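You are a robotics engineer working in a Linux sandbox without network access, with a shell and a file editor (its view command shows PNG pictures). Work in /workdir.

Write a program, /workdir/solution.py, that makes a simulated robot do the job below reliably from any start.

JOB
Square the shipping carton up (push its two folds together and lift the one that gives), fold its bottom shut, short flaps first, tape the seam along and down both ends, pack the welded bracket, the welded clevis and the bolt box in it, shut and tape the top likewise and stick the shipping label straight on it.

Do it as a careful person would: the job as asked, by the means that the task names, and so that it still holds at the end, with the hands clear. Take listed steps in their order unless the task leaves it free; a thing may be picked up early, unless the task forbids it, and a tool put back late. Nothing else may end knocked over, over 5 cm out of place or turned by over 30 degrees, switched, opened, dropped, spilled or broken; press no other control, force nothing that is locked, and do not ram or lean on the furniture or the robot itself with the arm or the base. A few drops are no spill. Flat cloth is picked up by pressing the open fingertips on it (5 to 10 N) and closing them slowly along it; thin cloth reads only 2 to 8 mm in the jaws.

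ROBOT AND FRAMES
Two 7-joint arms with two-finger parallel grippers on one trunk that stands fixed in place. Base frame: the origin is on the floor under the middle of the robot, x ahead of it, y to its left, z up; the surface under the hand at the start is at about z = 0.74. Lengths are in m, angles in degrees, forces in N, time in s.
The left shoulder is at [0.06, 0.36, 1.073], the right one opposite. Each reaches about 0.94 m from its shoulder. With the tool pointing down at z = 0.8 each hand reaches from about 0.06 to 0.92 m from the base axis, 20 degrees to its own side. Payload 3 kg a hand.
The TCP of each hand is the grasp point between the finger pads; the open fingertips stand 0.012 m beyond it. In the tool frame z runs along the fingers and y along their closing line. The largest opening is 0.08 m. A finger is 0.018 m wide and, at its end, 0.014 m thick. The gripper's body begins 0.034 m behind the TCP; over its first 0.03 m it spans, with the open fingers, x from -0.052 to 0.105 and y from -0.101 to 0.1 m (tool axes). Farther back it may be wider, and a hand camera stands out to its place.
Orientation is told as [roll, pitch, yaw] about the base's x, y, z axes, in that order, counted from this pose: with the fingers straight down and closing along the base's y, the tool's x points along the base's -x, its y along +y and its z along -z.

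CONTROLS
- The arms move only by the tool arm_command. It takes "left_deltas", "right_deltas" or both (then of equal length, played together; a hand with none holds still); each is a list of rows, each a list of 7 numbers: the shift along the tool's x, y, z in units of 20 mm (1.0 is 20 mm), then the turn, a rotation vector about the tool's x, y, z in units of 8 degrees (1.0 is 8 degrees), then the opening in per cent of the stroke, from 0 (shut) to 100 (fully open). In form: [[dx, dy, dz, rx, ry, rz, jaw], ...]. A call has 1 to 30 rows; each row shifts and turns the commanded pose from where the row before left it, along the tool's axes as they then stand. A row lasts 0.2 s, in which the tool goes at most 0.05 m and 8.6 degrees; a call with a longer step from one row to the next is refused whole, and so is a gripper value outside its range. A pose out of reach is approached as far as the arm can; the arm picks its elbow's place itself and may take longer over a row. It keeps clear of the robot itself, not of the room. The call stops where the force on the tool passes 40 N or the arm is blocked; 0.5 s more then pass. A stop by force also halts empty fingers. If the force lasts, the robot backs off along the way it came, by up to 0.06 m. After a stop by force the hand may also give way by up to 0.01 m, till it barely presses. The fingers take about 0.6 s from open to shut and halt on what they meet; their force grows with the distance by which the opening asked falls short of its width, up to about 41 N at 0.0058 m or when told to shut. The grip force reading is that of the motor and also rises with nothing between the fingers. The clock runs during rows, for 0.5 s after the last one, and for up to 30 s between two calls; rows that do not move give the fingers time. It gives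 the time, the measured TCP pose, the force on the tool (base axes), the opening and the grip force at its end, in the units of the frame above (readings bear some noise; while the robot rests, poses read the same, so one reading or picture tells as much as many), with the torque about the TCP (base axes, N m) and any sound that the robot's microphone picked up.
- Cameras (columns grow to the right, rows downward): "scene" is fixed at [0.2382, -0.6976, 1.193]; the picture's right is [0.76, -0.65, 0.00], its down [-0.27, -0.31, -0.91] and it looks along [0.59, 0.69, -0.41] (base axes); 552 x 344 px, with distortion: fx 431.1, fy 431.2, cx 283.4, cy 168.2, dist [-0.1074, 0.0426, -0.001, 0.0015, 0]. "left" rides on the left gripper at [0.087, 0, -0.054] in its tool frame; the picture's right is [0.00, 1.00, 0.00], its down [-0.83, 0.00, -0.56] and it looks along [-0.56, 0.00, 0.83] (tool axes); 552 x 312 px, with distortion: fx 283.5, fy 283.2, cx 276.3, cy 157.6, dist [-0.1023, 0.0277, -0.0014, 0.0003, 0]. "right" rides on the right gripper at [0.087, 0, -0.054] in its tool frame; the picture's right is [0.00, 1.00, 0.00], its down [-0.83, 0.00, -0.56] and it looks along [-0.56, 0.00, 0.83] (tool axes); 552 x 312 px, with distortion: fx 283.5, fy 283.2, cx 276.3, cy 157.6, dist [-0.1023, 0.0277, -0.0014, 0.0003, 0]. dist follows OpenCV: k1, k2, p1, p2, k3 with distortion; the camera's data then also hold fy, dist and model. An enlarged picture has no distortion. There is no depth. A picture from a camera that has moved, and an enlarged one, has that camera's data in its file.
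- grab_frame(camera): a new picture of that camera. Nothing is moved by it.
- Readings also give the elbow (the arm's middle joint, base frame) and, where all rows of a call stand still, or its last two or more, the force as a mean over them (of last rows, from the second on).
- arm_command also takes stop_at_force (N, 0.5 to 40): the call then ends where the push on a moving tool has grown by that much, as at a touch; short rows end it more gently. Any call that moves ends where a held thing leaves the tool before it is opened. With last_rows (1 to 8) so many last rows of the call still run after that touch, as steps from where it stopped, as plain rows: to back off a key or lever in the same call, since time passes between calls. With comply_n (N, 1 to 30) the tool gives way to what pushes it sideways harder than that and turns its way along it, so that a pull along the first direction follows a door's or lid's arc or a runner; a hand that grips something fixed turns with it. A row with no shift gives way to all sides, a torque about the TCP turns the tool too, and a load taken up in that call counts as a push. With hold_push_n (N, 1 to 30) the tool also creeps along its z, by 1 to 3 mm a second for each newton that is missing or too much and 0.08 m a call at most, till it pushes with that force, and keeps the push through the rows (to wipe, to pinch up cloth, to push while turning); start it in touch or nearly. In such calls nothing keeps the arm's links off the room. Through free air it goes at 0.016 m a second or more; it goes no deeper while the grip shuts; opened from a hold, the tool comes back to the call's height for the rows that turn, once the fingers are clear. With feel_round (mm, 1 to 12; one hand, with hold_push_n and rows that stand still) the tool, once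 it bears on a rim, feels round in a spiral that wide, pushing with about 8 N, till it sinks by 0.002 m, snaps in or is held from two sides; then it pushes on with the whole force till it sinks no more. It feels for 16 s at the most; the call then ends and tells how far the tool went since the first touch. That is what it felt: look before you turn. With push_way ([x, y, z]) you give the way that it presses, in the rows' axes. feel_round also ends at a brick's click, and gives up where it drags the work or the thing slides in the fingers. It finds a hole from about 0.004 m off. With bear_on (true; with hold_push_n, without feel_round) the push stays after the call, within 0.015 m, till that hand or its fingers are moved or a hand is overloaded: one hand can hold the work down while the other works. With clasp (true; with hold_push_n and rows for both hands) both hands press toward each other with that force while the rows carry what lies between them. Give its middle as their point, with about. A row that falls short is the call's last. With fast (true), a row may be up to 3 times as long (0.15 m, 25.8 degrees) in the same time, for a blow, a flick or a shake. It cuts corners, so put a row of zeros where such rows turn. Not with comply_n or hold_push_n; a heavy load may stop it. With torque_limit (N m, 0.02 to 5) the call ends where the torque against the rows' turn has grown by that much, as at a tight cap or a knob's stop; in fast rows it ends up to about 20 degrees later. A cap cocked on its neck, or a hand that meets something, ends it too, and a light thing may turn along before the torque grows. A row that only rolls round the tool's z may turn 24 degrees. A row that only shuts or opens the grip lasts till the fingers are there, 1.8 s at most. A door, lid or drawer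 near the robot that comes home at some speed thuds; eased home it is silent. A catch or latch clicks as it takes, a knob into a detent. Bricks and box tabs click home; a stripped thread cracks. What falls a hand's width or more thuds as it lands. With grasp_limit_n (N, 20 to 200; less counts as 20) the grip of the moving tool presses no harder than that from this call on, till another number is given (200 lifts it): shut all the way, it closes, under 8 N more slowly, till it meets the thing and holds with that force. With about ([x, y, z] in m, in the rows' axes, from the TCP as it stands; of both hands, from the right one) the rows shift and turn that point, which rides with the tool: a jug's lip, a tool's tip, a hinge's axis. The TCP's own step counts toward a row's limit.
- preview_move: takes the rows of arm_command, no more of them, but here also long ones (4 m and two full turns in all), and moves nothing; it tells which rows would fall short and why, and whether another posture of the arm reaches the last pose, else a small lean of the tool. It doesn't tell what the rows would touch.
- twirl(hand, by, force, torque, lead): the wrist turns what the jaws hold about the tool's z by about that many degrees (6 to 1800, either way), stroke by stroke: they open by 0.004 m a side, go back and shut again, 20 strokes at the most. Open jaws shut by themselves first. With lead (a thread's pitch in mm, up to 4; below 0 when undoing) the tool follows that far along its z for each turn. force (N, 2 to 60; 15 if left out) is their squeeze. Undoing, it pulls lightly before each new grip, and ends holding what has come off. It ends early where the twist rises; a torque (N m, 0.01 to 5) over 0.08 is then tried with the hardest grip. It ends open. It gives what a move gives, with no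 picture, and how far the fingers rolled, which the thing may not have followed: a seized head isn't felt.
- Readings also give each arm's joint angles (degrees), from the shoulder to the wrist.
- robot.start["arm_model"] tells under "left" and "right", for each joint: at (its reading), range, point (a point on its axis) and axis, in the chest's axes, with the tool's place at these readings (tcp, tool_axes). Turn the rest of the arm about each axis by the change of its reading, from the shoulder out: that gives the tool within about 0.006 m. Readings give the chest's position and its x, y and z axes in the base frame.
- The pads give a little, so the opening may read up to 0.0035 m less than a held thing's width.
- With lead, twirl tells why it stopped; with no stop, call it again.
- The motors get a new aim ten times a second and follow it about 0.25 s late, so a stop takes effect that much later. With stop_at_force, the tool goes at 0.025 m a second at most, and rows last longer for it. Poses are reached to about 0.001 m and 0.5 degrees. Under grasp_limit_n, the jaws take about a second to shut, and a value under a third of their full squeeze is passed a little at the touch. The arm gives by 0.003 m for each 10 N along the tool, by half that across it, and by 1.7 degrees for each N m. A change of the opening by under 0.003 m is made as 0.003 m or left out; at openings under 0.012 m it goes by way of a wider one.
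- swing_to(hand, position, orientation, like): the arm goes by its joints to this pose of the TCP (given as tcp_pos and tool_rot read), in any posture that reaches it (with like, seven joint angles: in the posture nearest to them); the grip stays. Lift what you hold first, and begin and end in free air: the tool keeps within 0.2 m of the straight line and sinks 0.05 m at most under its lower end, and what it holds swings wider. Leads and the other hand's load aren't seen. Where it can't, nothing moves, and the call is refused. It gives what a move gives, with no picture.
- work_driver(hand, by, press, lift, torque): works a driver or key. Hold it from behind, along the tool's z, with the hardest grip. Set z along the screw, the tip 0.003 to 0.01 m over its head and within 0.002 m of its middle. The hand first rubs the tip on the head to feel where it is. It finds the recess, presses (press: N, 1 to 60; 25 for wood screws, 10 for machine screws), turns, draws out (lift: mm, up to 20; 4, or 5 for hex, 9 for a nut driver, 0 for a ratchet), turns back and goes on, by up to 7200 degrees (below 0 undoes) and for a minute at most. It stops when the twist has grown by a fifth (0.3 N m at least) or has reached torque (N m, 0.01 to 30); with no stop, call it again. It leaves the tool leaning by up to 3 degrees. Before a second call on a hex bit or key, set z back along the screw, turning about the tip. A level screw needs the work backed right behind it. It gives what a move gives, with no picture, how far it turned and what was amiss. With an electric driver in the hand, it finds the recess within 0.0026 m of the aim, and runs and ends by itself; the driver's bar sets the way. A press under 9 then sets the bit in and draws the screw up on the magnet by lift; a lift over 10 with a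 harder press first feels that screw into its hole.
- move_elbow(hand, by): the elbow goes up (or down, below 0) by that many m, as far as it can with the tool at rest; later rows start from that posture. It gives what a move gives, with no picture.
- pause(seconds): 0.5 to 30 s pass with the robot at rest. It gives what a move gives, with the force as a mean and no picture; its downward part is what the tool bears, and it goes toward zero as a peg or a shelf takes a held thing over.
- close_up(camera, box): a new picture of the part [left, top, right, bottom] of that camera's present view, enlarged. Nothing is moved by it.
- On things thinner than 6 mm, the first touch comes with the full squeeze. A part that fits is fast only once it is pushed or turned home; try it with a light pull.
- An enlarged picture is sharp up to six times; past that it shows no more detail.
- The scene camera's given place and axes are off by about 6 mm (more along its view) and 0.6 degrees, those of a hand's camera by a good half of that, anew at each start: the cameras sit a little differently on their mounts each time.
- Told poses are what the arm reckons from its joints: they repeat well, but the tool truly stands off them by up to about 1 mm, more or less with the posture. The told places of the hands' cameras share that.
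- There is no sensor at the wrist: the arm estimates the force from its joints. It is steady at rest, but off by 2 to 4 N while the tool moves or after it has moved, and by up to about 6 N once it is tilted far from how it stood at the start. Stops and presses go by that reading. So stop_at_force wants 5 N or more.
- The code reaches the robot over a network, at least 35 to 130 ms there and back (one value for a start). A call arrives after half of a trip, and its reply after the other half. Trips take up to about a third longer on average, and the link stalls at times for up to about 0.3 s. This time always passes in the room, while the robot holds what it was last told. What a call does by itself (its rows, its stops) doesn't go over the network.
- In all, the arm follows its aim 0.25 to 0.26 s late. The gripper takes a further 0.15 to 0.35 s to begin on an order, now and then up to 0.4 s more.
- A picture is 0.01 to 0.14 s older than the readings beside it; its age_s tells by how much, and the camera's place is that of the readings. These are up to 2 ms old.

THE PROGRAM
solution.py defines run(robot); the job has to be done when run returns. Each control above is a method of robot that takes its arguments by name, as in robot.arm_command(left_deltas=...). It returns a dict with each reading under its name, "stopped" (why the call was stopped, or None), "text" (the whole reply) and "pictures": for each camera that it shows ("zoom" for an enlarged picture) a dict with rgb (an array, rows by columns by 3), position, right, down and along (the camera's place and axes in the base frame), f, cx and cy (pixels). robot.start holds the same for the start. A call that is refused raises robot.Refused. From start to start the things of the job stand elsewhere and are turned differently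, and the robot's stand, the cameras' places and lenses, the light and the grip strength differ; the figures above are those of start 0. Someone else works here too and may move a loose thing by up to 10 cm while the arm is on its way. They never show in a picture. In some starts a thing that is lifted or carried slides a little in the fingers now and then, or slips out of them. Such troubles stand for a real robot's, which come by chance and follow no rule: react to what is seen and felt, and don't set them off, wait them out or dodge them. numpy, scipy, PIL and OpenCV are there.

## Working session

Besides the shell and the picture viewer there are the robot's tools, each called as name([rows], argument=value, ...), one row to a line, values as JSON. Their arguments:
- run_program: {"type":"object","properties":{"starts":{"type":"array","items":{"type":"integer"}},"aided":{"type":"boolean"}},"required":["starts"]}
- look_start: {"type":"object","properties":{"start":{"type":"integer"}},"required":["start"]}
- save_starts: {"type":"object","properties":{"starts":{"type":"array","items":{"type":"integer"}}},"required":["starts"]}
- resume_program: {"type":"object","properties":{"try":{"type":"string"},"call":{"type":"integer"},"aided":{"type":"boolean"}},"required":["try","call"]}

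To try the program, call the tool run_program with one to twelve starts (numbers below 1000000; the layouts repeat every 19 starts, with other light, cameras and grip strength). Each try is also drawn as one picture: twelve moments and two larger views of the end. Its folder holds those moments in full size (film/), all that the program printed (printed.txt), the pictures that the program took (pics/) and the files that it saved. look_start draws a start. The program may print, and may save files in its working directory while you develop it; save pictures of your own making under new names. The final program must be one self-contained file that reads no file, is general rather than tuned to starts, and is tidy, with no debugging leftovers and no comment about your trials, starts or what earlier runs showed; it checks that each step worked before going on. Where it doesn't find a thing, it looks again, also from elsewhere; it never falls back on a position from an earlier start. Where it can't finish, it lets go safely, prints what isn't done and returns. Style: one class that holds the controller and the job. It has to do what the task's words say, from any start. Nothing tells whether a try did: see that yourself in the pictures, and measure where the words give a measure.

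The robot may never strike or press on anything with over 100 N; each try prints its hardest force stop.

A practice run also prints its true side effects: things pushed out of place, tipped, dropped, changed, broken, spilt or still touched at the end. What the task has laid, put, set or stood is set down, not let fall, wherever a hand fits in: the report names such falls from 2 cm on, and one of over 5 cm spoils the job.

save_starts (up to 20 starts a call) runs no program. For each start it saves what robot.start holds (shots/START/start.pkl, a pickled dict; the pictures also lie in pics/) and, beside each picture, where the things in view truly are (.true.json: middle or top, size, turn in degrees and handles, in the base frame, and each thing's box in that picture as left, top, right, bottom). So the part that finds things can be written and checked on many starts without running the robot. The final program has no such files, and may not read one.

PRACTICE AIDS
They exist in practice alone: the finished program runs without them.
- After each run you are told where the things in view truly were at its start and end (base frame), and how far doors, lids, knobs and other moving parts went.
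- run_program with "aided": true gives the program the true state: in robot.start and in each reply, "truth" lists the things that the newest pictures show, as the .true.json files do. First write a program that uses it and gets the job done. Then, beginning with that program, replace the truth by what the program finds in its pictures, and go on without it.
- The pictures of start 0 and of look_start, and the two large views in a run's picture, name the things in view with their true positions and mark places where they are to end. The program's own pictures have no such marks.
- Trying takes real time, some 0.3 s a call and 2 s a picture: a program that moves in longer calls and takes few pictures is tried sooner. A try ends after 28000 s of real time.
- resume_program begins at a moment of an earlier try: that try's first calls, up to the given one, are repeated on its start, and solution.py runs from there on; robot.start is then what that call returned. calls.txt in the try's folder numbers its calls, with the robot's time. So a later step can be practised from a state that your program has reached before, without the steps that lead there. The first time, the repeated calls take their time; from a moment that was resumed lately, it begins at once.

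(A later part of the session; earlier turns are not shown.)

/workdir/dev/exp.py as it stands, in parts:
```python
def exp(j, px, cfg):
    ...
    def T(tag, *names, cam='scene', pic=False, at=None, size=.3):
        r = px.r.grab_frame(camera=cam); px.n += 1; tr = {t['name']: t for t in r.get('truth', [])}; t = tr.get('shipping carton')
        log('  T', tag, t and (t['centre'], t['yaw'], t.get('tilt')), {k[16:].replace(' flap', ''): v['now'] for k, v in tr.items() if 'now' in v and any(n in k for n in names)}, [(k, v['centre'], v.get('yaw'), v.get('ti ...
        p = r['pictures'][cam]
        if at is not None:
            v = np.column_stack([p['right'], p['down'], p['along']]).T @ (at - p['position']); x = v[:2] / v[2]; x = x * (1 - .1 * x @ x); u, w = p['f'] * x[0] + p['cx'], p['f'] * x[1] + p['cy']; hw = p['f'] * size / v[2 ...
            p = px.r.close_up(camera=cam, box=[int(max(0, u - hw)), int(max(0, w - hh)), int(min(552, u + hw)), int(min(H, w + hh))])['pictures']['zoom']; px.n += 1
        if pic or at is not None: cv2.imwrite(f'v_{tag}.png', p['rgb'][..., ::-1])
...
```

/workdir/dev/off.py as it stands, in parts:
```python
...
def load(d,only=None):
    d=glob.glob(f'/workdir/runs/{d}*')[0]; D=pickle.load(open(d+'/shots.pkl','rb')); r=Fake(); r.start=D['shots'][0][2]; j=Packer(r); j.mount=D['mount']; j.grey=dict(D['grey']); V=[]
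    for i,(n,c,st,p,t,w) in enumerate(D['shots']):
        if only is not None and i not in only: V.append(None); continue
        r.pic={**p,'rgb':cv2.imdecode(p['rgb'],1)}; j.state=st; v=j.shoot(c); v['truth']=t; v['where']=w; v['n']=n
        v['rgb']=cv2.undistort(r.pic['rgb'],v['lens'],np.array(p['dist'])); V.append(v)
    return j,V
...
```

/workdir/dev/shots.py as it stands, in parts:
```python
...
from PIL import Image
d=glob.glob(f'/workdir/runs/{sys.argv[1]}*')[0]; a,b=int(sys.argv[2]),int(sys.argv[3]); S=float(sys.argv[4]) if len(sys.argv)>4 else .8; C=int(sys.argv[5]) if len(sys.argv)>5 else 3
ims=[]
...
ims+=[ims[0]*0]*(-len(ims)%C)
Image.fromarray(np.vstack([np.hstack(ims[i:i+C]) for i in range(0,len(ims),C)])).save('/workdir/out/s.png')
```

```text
truly, at the end (base frame, m): shipping carton middle [0.663, -0.341, 0.792], turned 171.0 degrees; shipping label middle [0.675, -0.264, 0.845], turned -100.0 degrees; shipping carton front top flap middle [0.669, -0.303, 0.843], turned to 90.2 degrees (shut 90.0, open 0.0); shipping carton right top flap middle [0.6, -0.251, 0.839], turned to 90.0 degrees (shut 90.0, open 0.0); shipping carton right wall middle [0.562, -0.247, 0.792], turned to 87.4 degrees (shut 90.0, open 0.0); shipping carton back top flap middle [0.675, -0.226, 0.843], turned to 90.3 degrees (shut 90.0, open 0.0); red tape gun middle [0.756, -0.572, 0.769], turned 11.0 degrees
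truly, parts that move: shipping carton back bottom flap turns from 90 (shut) to 0 (open) degrees: 0 at the start, -1.5 to 90.3 on the way, 90 at the end; shipping carton right bottom flap turns from 90 (shut) to 0 (open) degrees: -0 at the start, -0 to 118.1 on the way, 89.7 at the end; shipping carton front bottom flap turns from 90 (shut) to 0 (open) degrees: 0 at the start, -1.5 to 90.3 on the way, 90 at the end; shipping carton back wall turns from 90 (shut) to 0 (open) degrees: 178 at the start, 45 to 178 on the way, 92.6 at the end; shipping carton left bottom flap turns from 90 (shut) to 0 (open) degrees: 0 at the start, 0 to 120.1 on the way, 89.7 at the end; shipping carton left wall turns from 90 (shut) to 0 (open) degrees: 2 at the start, 2 to 135 on the way, 87.4 at the end; shipping carton back top flap turns from 90 (shut) to 0 (open) degrees: 0 at the start, -142.5 to 90.3 on the way, 90.3 at the end; shipping carton front top flap turns from 90 (shut) to 0 (open) degrees: 0 at the start, -141.7 to 90.3 on the way, 90.2 at the end

start 411: the program ran to its end; ended at 826 s after 396 calls; force stops 0; side effects: none; picture: runs/118_start411/film.png
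truly, at the start (base frame, m): shipping carton middle [0.78, -0.225, 0.742], turned -90.0 degrees; welded bracket middle [0.704, -0.079, 0.759], turned -180.0 degrees; shipping carton inside top [0.735, -0.225, 0.818], turned -90.0 degrees; welded clevis middle [0.716, 0.167, 0.759], turned 44.0 degrees; bolt box middle [0.774, 0.029, 0.756], turned -138.0 degrees; shipping label middle [0.87, -0.01, 0.815], turned -90.0 degrees; shipping carton back bottom flap middle [0.691, -0.375, 0.751], turned to 0.0 degrees (shut 90.0, open 0.0); shipping carton right bottom flap middle [0.695, -0.41, 0.744], turned to -0.0 degrees (shut 90.0, open 0.0); shipping carton front bottom flap middle [0.691, -0.225, 0.742], turned to 0.0 degrees (shut 90.0, open 0.0); shipping carton left bottom flap middle [0.695, -0.19, 0.748], turned to 0.0 degrees (shut 90.0, open 0.0); label feeder middle [0.896, -0.01, 0.777], turned -90.0 degrees
truly, at the end (base frame, m): shipping carton middle [0.664, -0.35, 0.792], turned 172.0 degrees; shipping label middle [0.671, -0.273, 0.845], turned -98.0 degrees; shipping carton front top flap middle [0.669, -0.312, 0.843], turned to 90.2 degrees (shut 90.0, open 0.0); shipping carton right top flap middle [0.598, -0.261, 0.839], turned to 89.9 degrees (shut 90.0, open 0.0); shipping carton right wall middle [0.56, -0.258, 0.792], turned to 87.4 degrees (shut 90.0, open 0.0); shipping carton back top flap middle [0.673, -0.235, 0.843], turned to 90.2 degrees (shut 90.0, open 0.0); shipping carton left top flap middle [0.744, -0.285, 0.839], turned to 89.9 degrees (shut 90.0, open 0.0); shipping carton back wall middle [0.679, -0.197, 0.792], turned to 92.6 degrees (shut 90.0, open 0.0); shipping carton left wall middle [0.782, -0.289, 0.792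], turned to 87.4 degrees (shut 90.0, open 0.0)
truly, parts that move: shipping carton back bottom flap turns from 90 (shut) to 0 (open) degrees: 0 at the start, -1.3 to 90.3 on the way, 90 at the end; shipping carton right bottom flap turns from 90 (shut) to 0 (open) degrees: -0 at the start, -0 to 118.9 on the way, 89.7 at the end; shipping carton front bottom flap turns from 90 (shut) to 0 (open) degrees: 0 at the start, -1.1 to 90.3 on the way, 90 at the end; shipping carton left bottom flap turns from 90 (shut) to 0 (open) degrees: 0 at the start, 0 to 117.6 on the way, 89.7 at the end; shipping carton back wall turns from 90 (shut) to 0 (open) degrees: 178 at the start, 45 to 178 on the way, 92.6 at the end; shipping carton back top flap turns from 90 (shut) to 0 (open) degrees: 0 at the start, -141.6 to 90.3 on the way, 90.2 at the end; shipping carton left wall turns from 90 (shut) to 0 (open) degrees: 2 at the start, 2 to 135 on the way, 87.4 at the end; shipping carton left top flap turns from 90 (shut) to 0 (open) degrees: 0 at the start, 0 to 118.8 on the way, 89.9 at the end
```

```bash
cd /workdir; for d in runs/118_start*; do echo "$d: $(cat $d/printed.txt | head -5)"; done; ls runs/118_start400 runs/118_start400/film; ls runs/118_start400/pics | tail -8; cat dev/tp.sh; head -5 runs/118_start400/calls.txt | cut -c1-300
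```

```text
runs/118_start400: 
runs/118_start401: 
runs/118_start402: 
runs/118_start403: 
runs/118_start404: 
runs/118_start405: 
runs/118_start406: 
runs/118_start407: 
runs/118_start408: 
runs/118_start409: 
runs/118_start410: 
runs/118_start411: 
runs/118_start400:
calls.txt
film
film.png
pics
printed.txt
solution.py

runs/118_start400/film:
00_0s.png
01_42s.png
02_73s.png
03_106s.png
04_140s.png
05_199s.png
06_250s.png
07_363s.png
08_456s.png
09_630s.png
10_742s.png
11_826s.png
406_right.json
406_right.png
410_left.json
410_left.png
430_right.json
430_right.png
439_right.json
439_right.png
#!/bin/bash
# tp.sh runprefix : the sounds of each tape pass
for d in /workdir/runs/$1*; do echo -n "$(basename $d) $(grep -o 'g[0-9][0-9]' $d/log.txt | sort | tail -1)"; grep 'tape_end R\|twisting R\|cut_tape R\|take_gun R\|>> taped' $d/log.txt | sed 's/ q[-0-9,]*//g' | awk '{ s=$0; if (s ~ /heard/) {sub(/.*heard: /,"",s); gsub(/rip/,"r",s); gsub(/snap/,"S",s); gsub(/, /,"",s)} else s="."; if ($2=="taped") printf " %s", $4; else if ($3 ~ /take_gun/) printf "\n   "; else if ($3 ~ /cut/) printf "%s", (s=="." ? "c" : s); else {w=$7; sub(/g.*/,"",w); sub(/w2/,"",w); printf "%s%s ", w, s} } END {print ""}'; done
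1 2.9 s arm_command
2 3.0 s grab_frame
3 3.2 s grab_frame
4 6.1 s arm_command
5 6.3 s grab_frame
```

View /workdir/runs/118_start400/film.png

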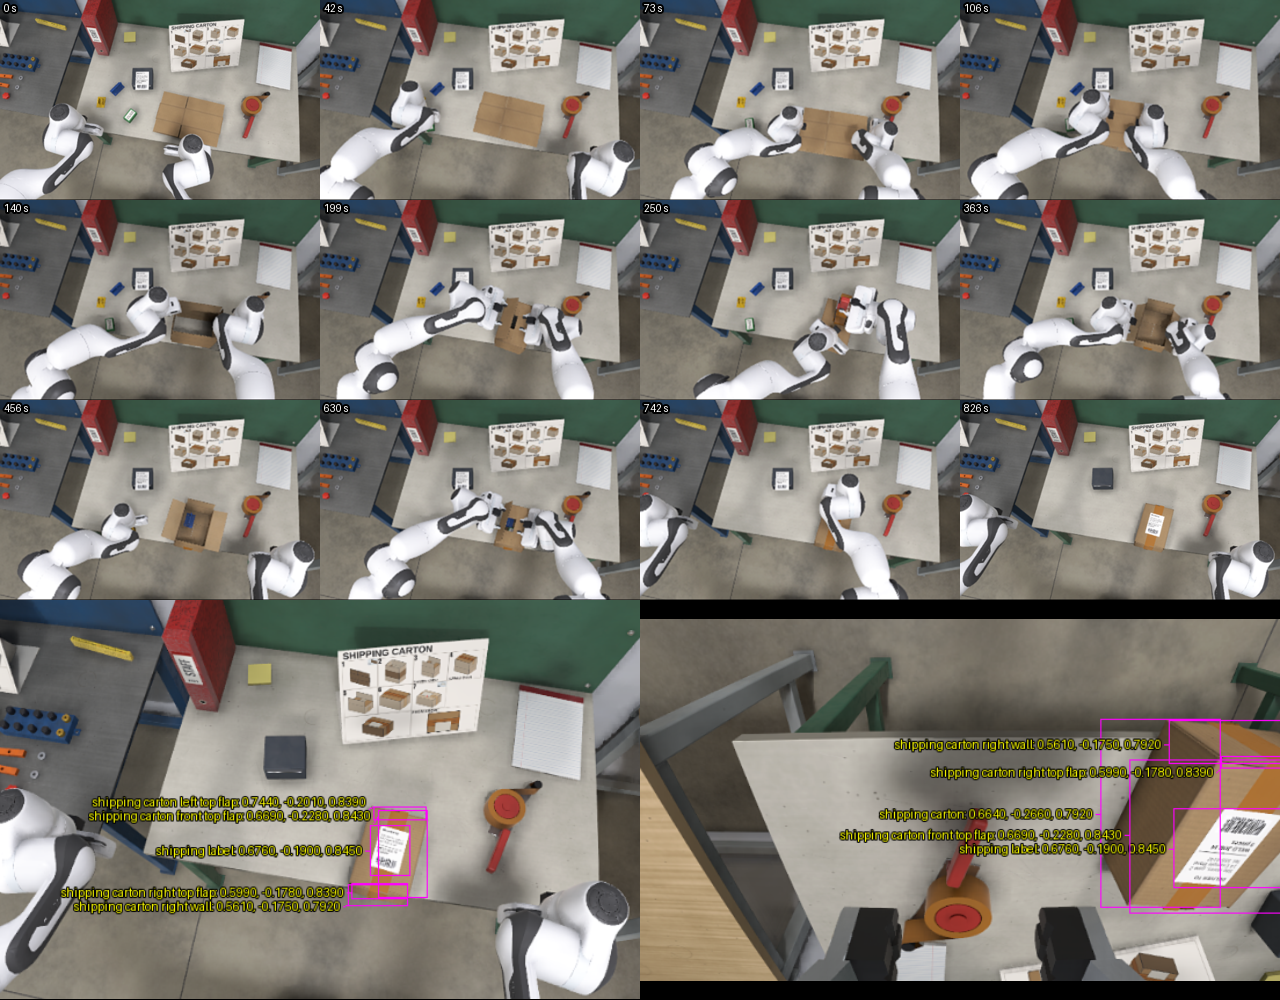

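```bash
cd /workdir; cat runs/118_start400/pics/439_right.json | head -c 600; cat > dev/verify.py <<'EOF'
# verify.py runprefix first count : contact sheet of the tape ends, the contents and the label
import sys,glob,json,cv2,numpy as np
ds=sorted(glob.glob(f'/workdir/runs/{sys.argv[1]}*'))[int(sys.argv[2]):][:int(sys.argv[3])]
rows=[]
for d in ds:
    P=[]
    for f in sorted(glob.glob(d+'/pics/*_right.json'),key=lambda f:int(f.split('/')[-1].split('_')[0])):
        j=json.load(open(f)); j=j.get('camera',j); P.append((f[:-5]+'.png',j['position'][2],np.degrees(np.arccos(-j['along'][2]))))
    bot=[p for p,z,t in P if abs(z-1.058)<.006 and abs(t-34)<3]; top=[p for p,z,t in P if abs(z-.984)<.006 and abs(t-34)<3]
    pk=[p for p,z,t in P if abs(z-1.08)<.006 and abs(t-8)<1.2]
    sel=bot[-2:]+pk[-1:]+top[-2:]+[P[-1][0]]
    print(d.split('/')[-1],len(bot)//2,len(pk),len(top)//2)
    ims=[cv2.resize(cv2.imread(p)[:,96:456],None,fx=.85,fy=.85,interpolation=cv2.INTER_AREA) for p in sel]
    while len(ims)<6: ims.append(ims[0]*0)
    r=np.hstack(ims); cv2.putText(r,d[-3:],(4,18),0,.6,(0,255,255),2); rows.append(r)
cv2.imwrite('/workdir/out/s.png',np.vstack(rows))
EOF
python3 dev/verify.py 118_ 0 6; cp out/s.png out/s1.png; python3 dev/verify.py 118_ 6 6; cp out/s.png out/s2.png
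```

```text
{"position": [0.631, -0.1841, 1.0778], "right": [0.1318, 0.9913, -0.0036], "down": [0.9745, -0.129, 0.1835], "along": [0.1815, -0.0277, -0.983], "f": 283.5, "cx": 276.3, "cy": 157.6, "fy": 283.2, "dist": [-0.1023, 0.0277, -0.0014, 0.0003, 0], "model": "radial", "age_s": 0.041}118_start400 1 3 1
118_start401 1 3 1
118_start402 1 3 1
118_start403 1 3 1
118_start404 1 3 1
118_start405 1 3 1
118_start406 1 4 1
118_start407 1 3 1
118_start408 1 4 1
118_start409 1 3 1
118_start410 1 3 1
118_start411 1 3 1
```

View /workdir/out/s1.png

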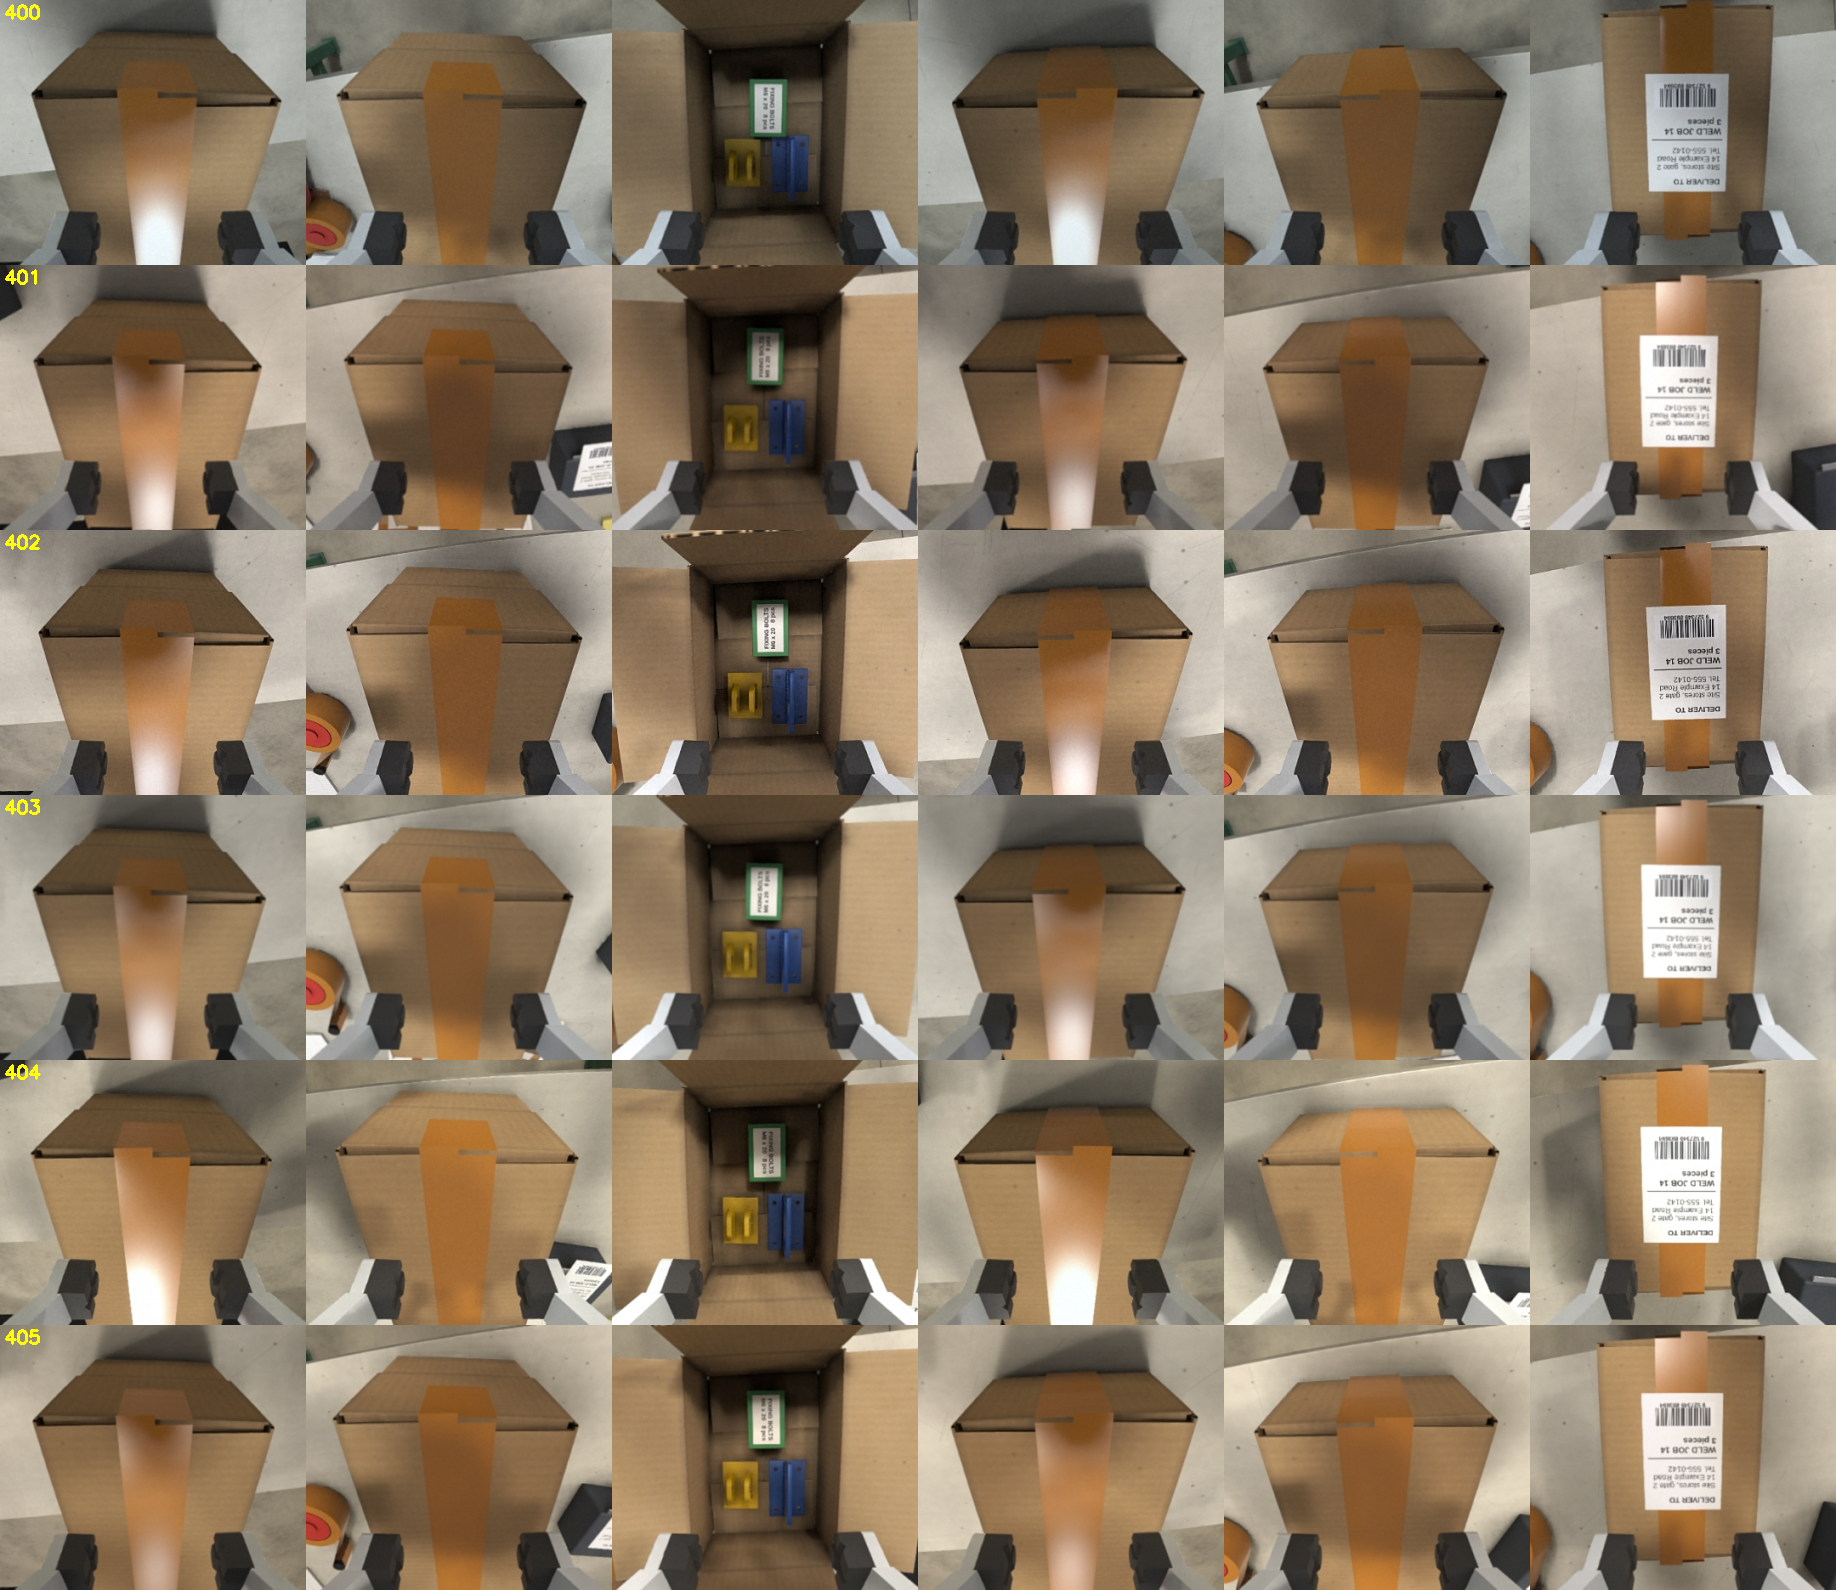

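View /workdir/out/s2.png

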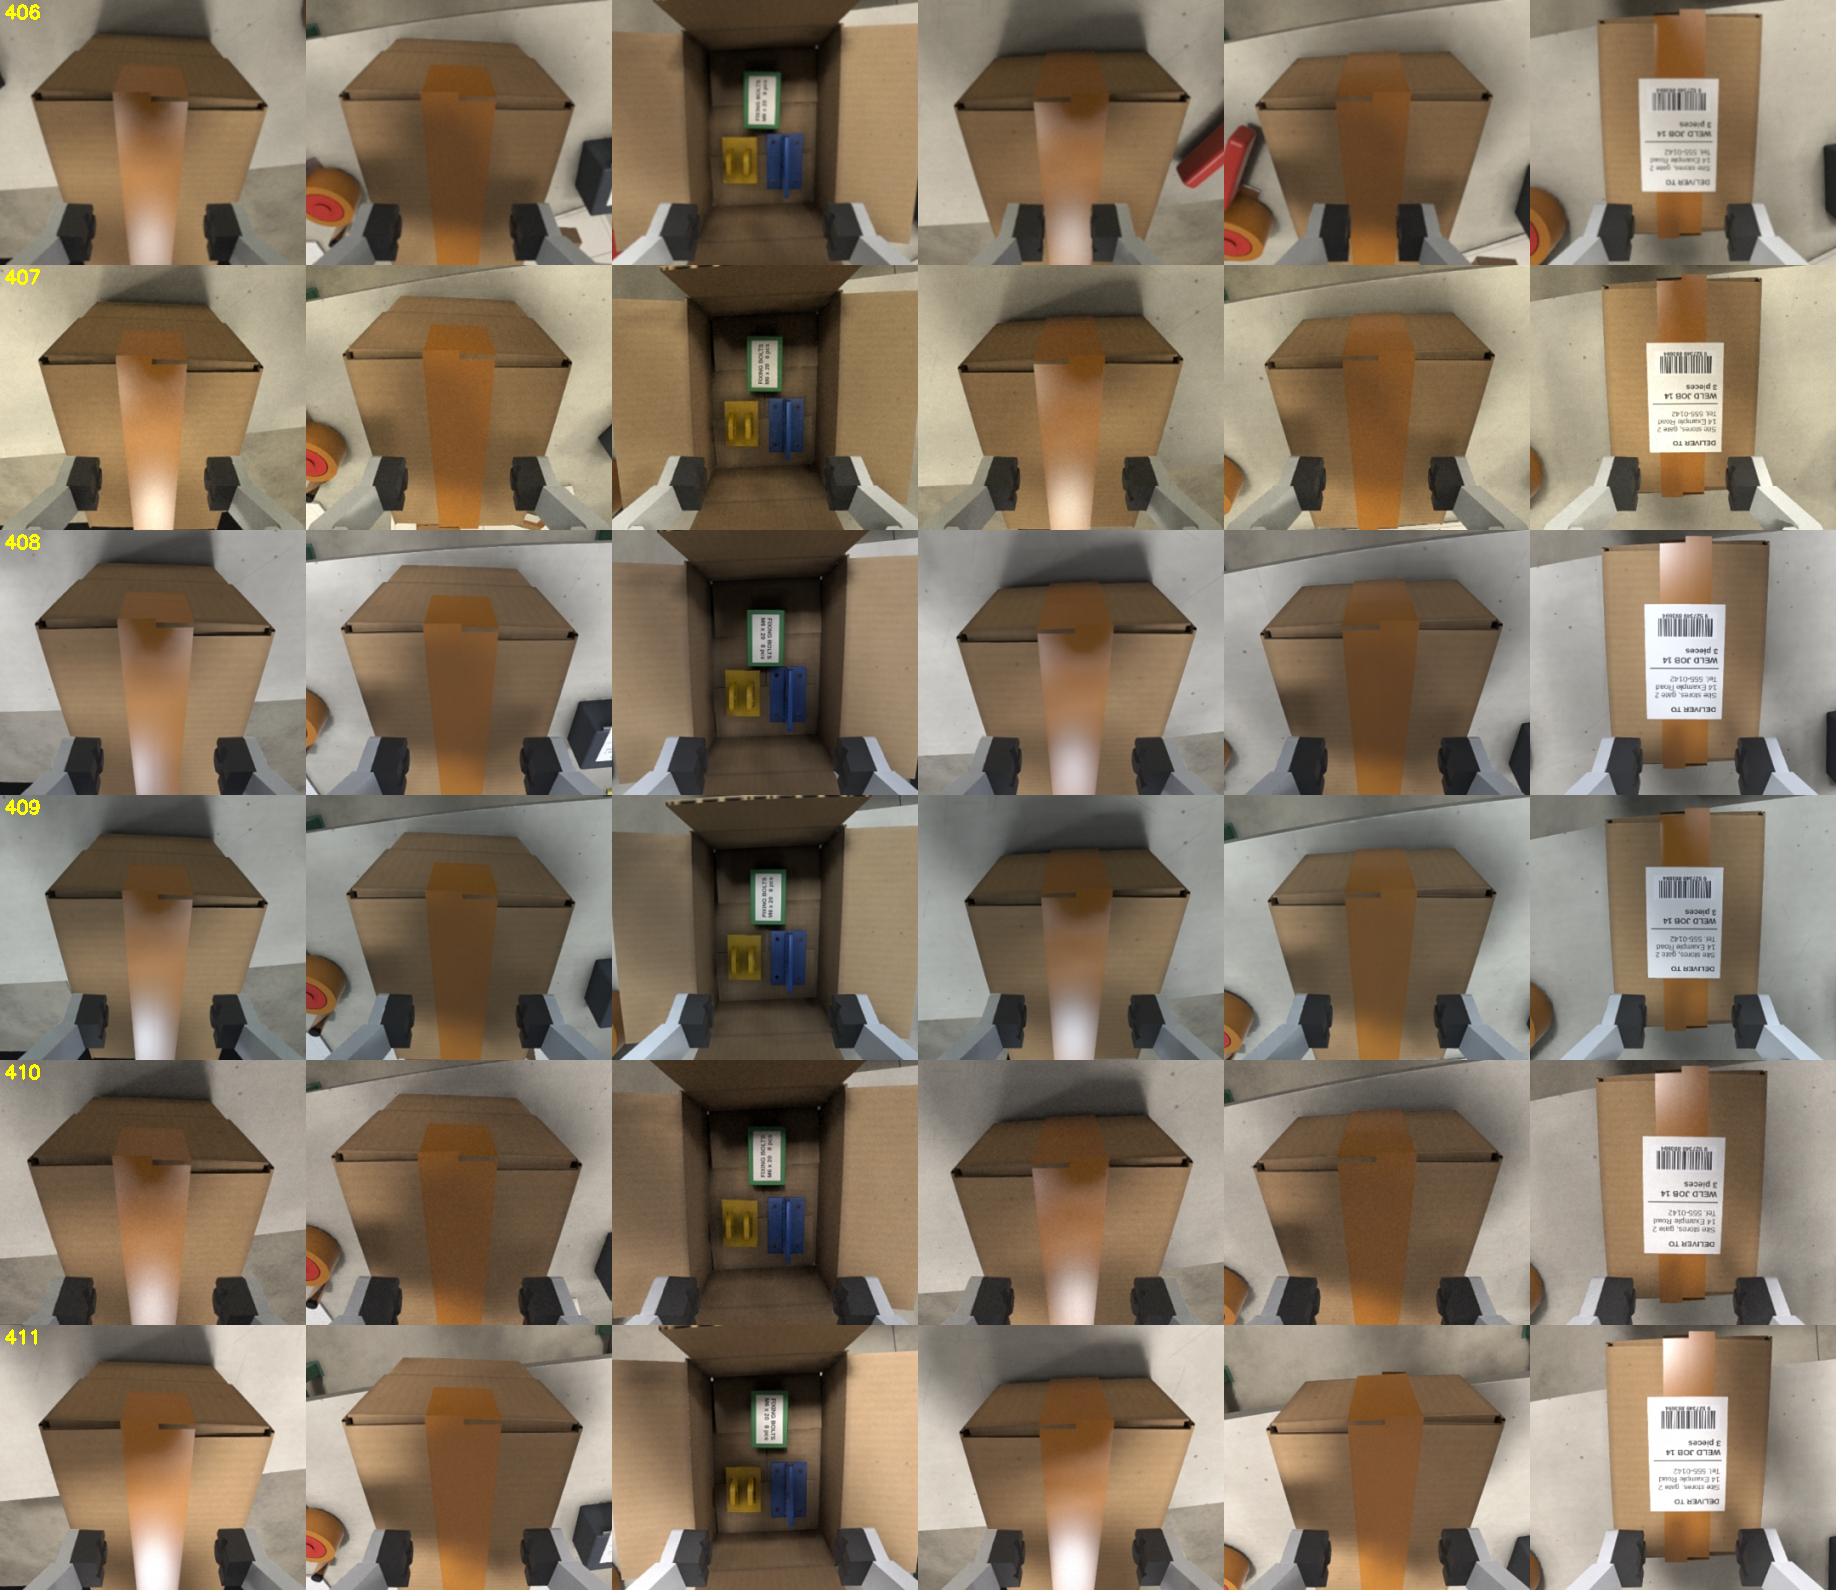

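```bash
cd /workdir; for d in runs/118_start*; do echo "$d pauses: $(grep -n pause $d/calls.txt | cut -d: -f2 | tr '\n' ';')"; done; awk '{print $4,$5,$6,$7,$8}' runs/118_start406/calls.txt | sort | uniq -c; ls runs/118_start406/film runs/118_start408/film
```

```text
runs/118_start400 pauses: 
runs/118_start401 pauses: 
runs/118_start402 pauses: 
runs/118_start403 pauses: 
runs/118_start404 pauses: 
runs/118_start405 pauses: 
runs/118_start406 pauses: 225 464.4 s pause;372 792.9 s pause;
runs/118_start407 pauses: 
runs/118_start408 pauses: 246 497.5 s pause;
runs/118_start409 pauses: 
runs/118_start410 pauses: 
runs/118_start411 pauses: 
    365 arm_command    
     77 grab_frame    
      2 pause    
      6 swing_to    
runs/118_start406/film:
00_0s.png
01_41s.png
02_79s.png
03_114s.png
04_169s.png
05_238s.png
06_300s.png
07_416s.png
08_578s.png
09_718s.png
10_842s.png
11_955s.png

runs/118_start408/film:
00_0s.png
01_38s.png
02_65s.png
03_98s.png
04_140s.png
05_209s.png
06_270s.png
07_374s.png
08_518s.png
09_681s.png
10_757s.png
11_873s.png
```

View /workdir/runs/118_start406/film.png

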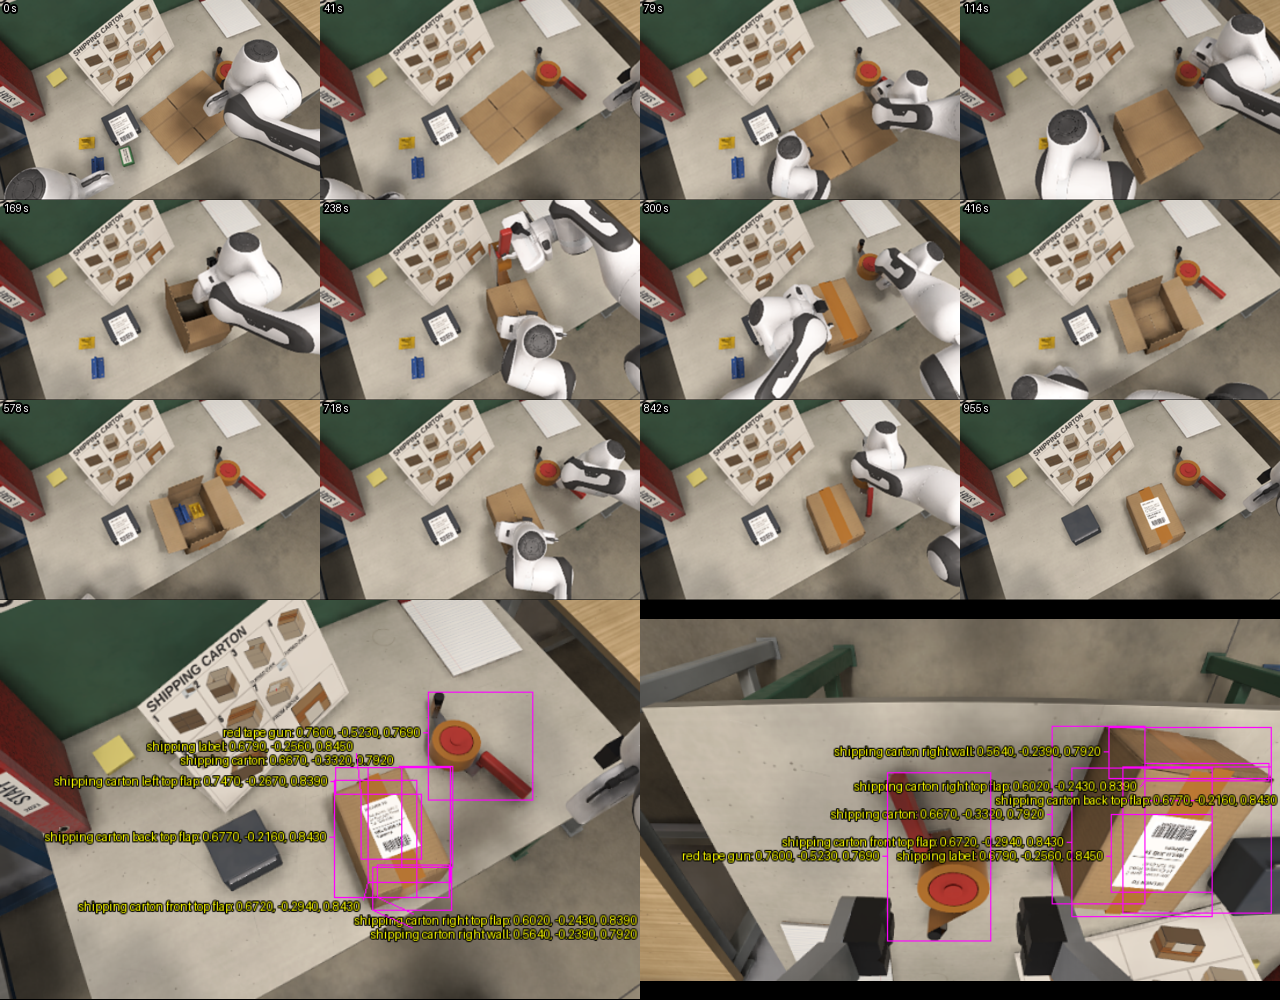

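run_program(starts=[412,413,414,415,416,417,418,431,432,434,435,437], aided=false)

```text
start 412: the program ran to its end; ended at 720 s after 348 calls; force stops 0; side effects: none; picture: runs/119_start412/film.png
truly, at the start (base frame, m): shipping carton middle [0.713, -0.201, 0.742], turned -62.0 degrees; welded bracket middle [0.622, 0.031, 0.759], turned -163.0 degrees; shipping carton inside top [0.673, -0.222, 0.818], turned -62.0 degrees; welded clevis middle [0.607, 0.264, 0.759], turned 123.0 degrees; bolt box middle [0.594, 0.161, 0.756], turned 81.0 degrees; shipping label middle [0.778, 0.054, 0.815], turned -60.0 degrees; shipping carton left bottom flap middle [0.621, -0.21, 0.748], turned to 0.0 degrees (shut 90.0, open 0.0); shipping carton front bottom flap middle [0.634, -0.243, 0.742], turned to 0.0 degrees (shut 90.0, open 0.0); label feeder middle [0.8, 0.067, 0.777], turned -60.0 degrees; shipping carton left wall middle [0.696, -0.17, 0.748], turned to 2.0 degrees (shut 90.0, open 0.0); shipping carton back bottom flap middle [0.705, -0.375, 0.751], turned to 0.0 degrees (shut 90.0, open 0.0); shipping carton right bottom flap middle [0.725, -0.404, 0.744], turned to -0.0 degrees (shut 90.0, open 0.0); shipping carton back wall middle [0.784, -0.333, 0.751], turned to 178.0 degrees (shut 90.0, open 0.0); shipping carton left top flap middle [0.771, -0.13, 0.748], turned to 0.0 degrees (shut 90.0, open 0.0); shipping carton front top flap middle [0.791, -0.159, 0.742], turned to 0.0 degrees (shut 90.0, open 0.0)
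truly, at the end (base frame, m): shipping carton middle [0.663, -0.315, 0.792], turned 171.0 degrees; welded bracket middle [0.586, -0.041, 0.759], turned -160.0 degrees; shipping carton inside top [0.675, -0.239, 0.748], turned 171.0 degrees; welded clevis middle [0.607, 0.264, 0.759], turned 123.0 degrees; bolt box middle [0.594, 0.161, 0.756], turned 81.0 degrees; shipping label middle [0.778, 0.054, 0.815], turned -60.0 degrees; shipping carton front top flap middle [0.657, -0.351, 0.854], turned to -73.8 degrees (shut 90.0, open 0.0); shipping carton right top flap middle [0.561, -0.221, 0.877], turned to -0.0 degrees (shut 90.0, open 0.0); shipping carton right wall middle [0.561, -0.221, 0.792], turned to 87.4 degrees (shut 90.0, open 0.0); red tape gun middle [0.751, -0.527, 0.769], turned 6.0 degrees; shipping carton left top flap middle [0.782, -0.255, 0.877], turned to 0.0 degrees (shut 90.0, open 0.0); shipping carton front bottom flap middle [0.669, -0.277, 0.742], turned to 90.1 degrees (shut 90.0, open 0.0); shipping carton right bottom flap middle [0.599, -0.225, 0.746], turned to 89.8 degrees (shut 90.0, open 0.0)
truly, parts that move: shipping carton left bottom flap turns from 90 (shut) to 0 (open) degrees: 0 at the start, 0 to 117 on the way, 89.8 at the end; shipping carton front bottom flap turns from 90 (shut) to 0 (open) degrees: 0 at the start, -1.2 to 90.3 on the way, 90.1 at the end; shipping carton left wall turns from 90 (shut) to 0 (open) degrees: 2 at the start, 2 to 135 on the way, 87.4 at the end; shipping carton back bottom flap turns from 90 (shut) to 0 (open) degrees: 0 at the start, -1.1 to 90.3 on the way, 90.1 at the end; shipping carton right bottom flap turns from 90 (shut) to 0 (open) degrees: -0 at the start, -0 to 117.8 on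 the way, 89.8 at the end; shipping carton back wall turns from 90 (shut) to 0 (open) degrees: 178 at the start, 45 to 178 on the way, 92.6 at the end; shipping carton left top flap turns from 90 (shut) to 0 (open) degrees: 0 at the start, 0 to 0 on the way, 0 at the end; shipping carton front top flap turns from 90 (shut) to 0 (open) degrees: 0 at the start, -141.9 to 6.3 on the way, -73.8 at the end
Stopped, since no hand can move the bracket. Not done: pack the parts, fold the top shut, tape the top, stick the label on

start 413: the program ran to its end; ended at 768 s after 397 calls; force stops 0; side effects: none; picture: runs/119_start413/film.png
truly, at the start (base frame, m): shipping carton middle [0.73, -0.175, 0.742], turned -90.0 degrees; welded bracket middle [0.719, 0.241, 0.759], turned 88.0 degrees; shipping carton inside top [0.685, -0.175, 0.818], turned -90.0 degrees; welded clevis middle [0.661, 0.15, 0.759], turned 22.0 degrees; bolt box middle [0.608, 0.006, 0.756], turned 144.0 degrees; shipping label middle [0.82, 0.04, 0.815], turned -90.0 degrees; shipping carton back bottom flap middle [0.641, -0.325, 0.751], turned to 0.0 degrees (shut 90.0, open 0.0); shipping carton right bottom flap middle [0.645, -0.36, 0.744], turned to -0.0 degrees (shut 90.0, open 0.0); shipping carton back wall middle [0.73, -0.325, 0.751], turned to 178.0 degrees (shut 90.0, open 0.0); shipping carton right wall middle [0.73, -0.36, 0.744], turned to 2.0 degrees (shut 90.0, open 0.0); shipping carton front bottom flap middle [0.641, -0.175, 0.742], turned to 0.0 degrees (shut 90.0, open 0.0); shipping carton left bottom flap middle [0.645, -0.14, 0.748], turned to 0.0 degrees (shut 90.0, open 0.0); shipping carton back top flap middle [0.819, -0.325, 0.751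], turned to 0.0 degrees (shut 90.0, open 0.0); shipping carton left wall middle [0.73, -0.14, 0.748], turned to 2.0 degrees (shut 90.0, open 0.0); red tape gun middle [0.744, -0.556, 0.769], turned 10.0 degrees; shipping carton front top flap middle [0.819, -0.175, 0.742], turned to 0.0 degrees (shut 90.0, open 0.0)
truly, at the end (base frame, m): shipping carton middle [0.664, -0.334, 0.792], turned 171.0 degrees; welded bracket middle [0.723, -0.234, 0.766], turned -9.0 degrees; shipping carton inside top [0.675, -0.258, 0.748], turned 171.0 degrees; welded clevis middle [0.711, -0.296, 0.766], turned -9.0 degrees; bolt box middle [0.694, -0.043, 0.756], turned -29.0 degrees; shipping label middle [0.82, 0.04, 0.815], turned -90.0 degrees; shipping carton front top flap middle [0.658, -0.37, 0.854], turned to -73.3 degrees (shut 90.0, open 0.0); shipping carton right top flap middle [0.562, -0.24, 0.877], turned to -0.0 degrees (shut 90.0, open 0.0); shipping carton right wall middle [0.562, -0.24, 0.792], turned to 87.4 degrees (shut 90.0, open 0.0); red tape gun middle [0.749, -0.558, 0.769], turned 10.0 degrees; shipping carton left top flap middle [0.783, -0.275, 0.877], turned to 0.0 degrees (shut 90.0, open 0.0); shipping carton front bottom flap middle [0.67, -0.296, 0.742], turned to 90.1 degrees (shut 90.0, open 0.0); shipping carton right bottom flap middle [0.6, -0.245, 0.745], turned to 89.8 degrees (shut 90.0, open 0.0)
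truly, parts that move: shipping carton back bottom flap turns from 90 (shut) to 0 (open) degrees: 0 at the start, -1.6 to 90.3 on the way, 90 at the end; shipping carton right bottom flap turns from 90 (shut) to 0 (open) degrees: -0 at the start, -0 to 119.9 on the way, 89.8 at the end; shipping carton back wall turns from 90 (shut) to 0 (open) degrees: 178 at the start, 45 to 178 on the way, 92.6 at the end; shipping carton right wall turns from 90 (shut) to 0 (open) degrees: 2 at the start, 2 to 135 on the way, 87.4 at the end; shipping carton front bottom flap turns from 90 (shut) to 0 (open) degrees: 0 at the start, -1.4 to 90.3 on the way, 90.1 at the end; shipping carton left bottom flap turns from 90 (shut) to 0 (open) degrees: 0 at the start, 0 to 115.2 on the way, 89.7 at the end; shipping carton back top flap turns from 90 (shut) to 0 (open) degrees: 0 at the start, -142.5 to 5.7 on the way, -73.5 at the end; shipping carton left wall turns from 90 (shut) to 0 (open) degrees: 2 at the start, 2 to 135 on the way, 87.4 at the end
Stopped, since no hand can move the bolt box. Not done: pack the parts, fold the top shut, tape the top, stick the label on

start 414: the program ran to its end; ended at 879 s after 424 calls; force stops 0; side effects: none; picture: runs/119_start414/film.png
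truly, at the start (base frame, m): shipping carton middle [0.694, -0.213, 0.742], turned -58.0 degrees; welded bracket middle [0.615, 0.07, 0.759], turned 7.0 degrees; shipping carton inside top [0.656, -0.236, 0.818], turned -58.0 degrees; welded clevis middle [0.659, -0.016, 0.759], turned -131.0 degrees; bolt box middle [0.833, 0.2, 0.756], turned 26.0 degrees; shipping label middle [0.793, 0.022, 0.815], turned -75.0 degrees; shipping carton front bottom flap middle [0.619, -0.26, 0.742], turned to 0.0 degrees (shut 90.0, open 0.0); shipping carton back bottom flap middle [0.699, -0.387, 0.751], turned to 0.0 degrees (shut 90.0, open 0.0); shipping carton left bottom flap middle [0.604, -0.228, 0.748], turned to 0.0 degrees (shut 90.0, open 0.0); shipping carton right bottom flap middle [0.721, -0.414, 0.744], turned to -0.0 degrees (shut 90.0, open 0.0); label feeder middle [0.818, 0.028, 0.777], turned -75.0 degrees; shipping carton back wall middle [0.774, -0.339, 0.751], turned to 178.0 degrees (shut 90.0, open 0.0); shipping carton left wall middle [0.675, -0.183, 0.748], turned to 2.0 degrees (shut 90.0, open 0.0); shipping carton left top flap middle [0.747, -0.138, 0.748], turned to 0.0 degrees (shut 90.0, open 0.0)
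truly, at the end (base frame, m): shipping carton middle [0.664, -0.351, 0.792], turned 171.0 degrees; shipping label middle [0.675, -0.275, 0.845], turned -100.0 degrees; shipping carton front top flap middle [0.67, -0.313, 0.843], turned to 90.2 degrees (shut 90.0, open 0.0); shipping carton right top flap middle [0.6, -0.261, 0.839], turned to 89.9 degrees (shut 90.0, open 0.0); shipping carton right wall middle [0.562, -0.257, 0.792], turned to 87.4 degrees (shut 90.0, open 0.0); shipping carton back top flap middle [0.675, -0.236, 0.843], turned to 90.2 degrees (shut 90.0, open 0.0); shipping carton front bottom flap middle [0.67, -0.313, 0.742], turned to 90.0 degrees (shut 90.0, open 0.0); red tape gun middle [0.766, -0.647, 0.769], turned 29.0 degrees; shipping carton back wall middle [0.681, -0.198, 0.792], turned to 92.6 degrees (shut 90.0, open 0.0)
truly, parts that move: shipping carton front bottom flap turns from 90 (shut) to 0 (open) degrees: 0 at the start, -1.6 to 90.3 on the way, 90 at the end; shipping carton back bottom flap turns from 90 (shut) to 0 (open) degrees: 0 at the start, -1.5 to 90.3 on the way, 90 at the end; shipping carton left bottom flap turns from 90 (shut) to 0 (open) degrees: 0 at the start, 0 to 118.3 on the way, 89.7 at the end; shipping carton right bottom flap turns from 90 (shut) to 0 (open) degrees: -0 at the start, -0 to 118.6 on the way, 89.7 at the end; shipping carton back wall turns from 90 (shut) to 0 (open) degrees: 178 at the start, 45 to 178 on the way, 92.6 at the end; shipping carton left wall turns from 90 (shut) to 0 (open) degrees: 2 at the start, 2 to 135 on the way, 87.4 at the end; shipping carton left top flap turns from 90 (shut) to 0 (open) degrees: 0 at the start, 0 to 118.7 on the way, 89.9 at the end;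 shipping carton back top flap turns from 90 (shut) to 0 (open) degrees: 0 at the start, -141.4 to 90.3 on the way, 90.2 at the end

start 415: the program ran to its end; ended at 861 s after 400 calls; force stops 0; side effects: none; picture: runs/119_start415/film.png
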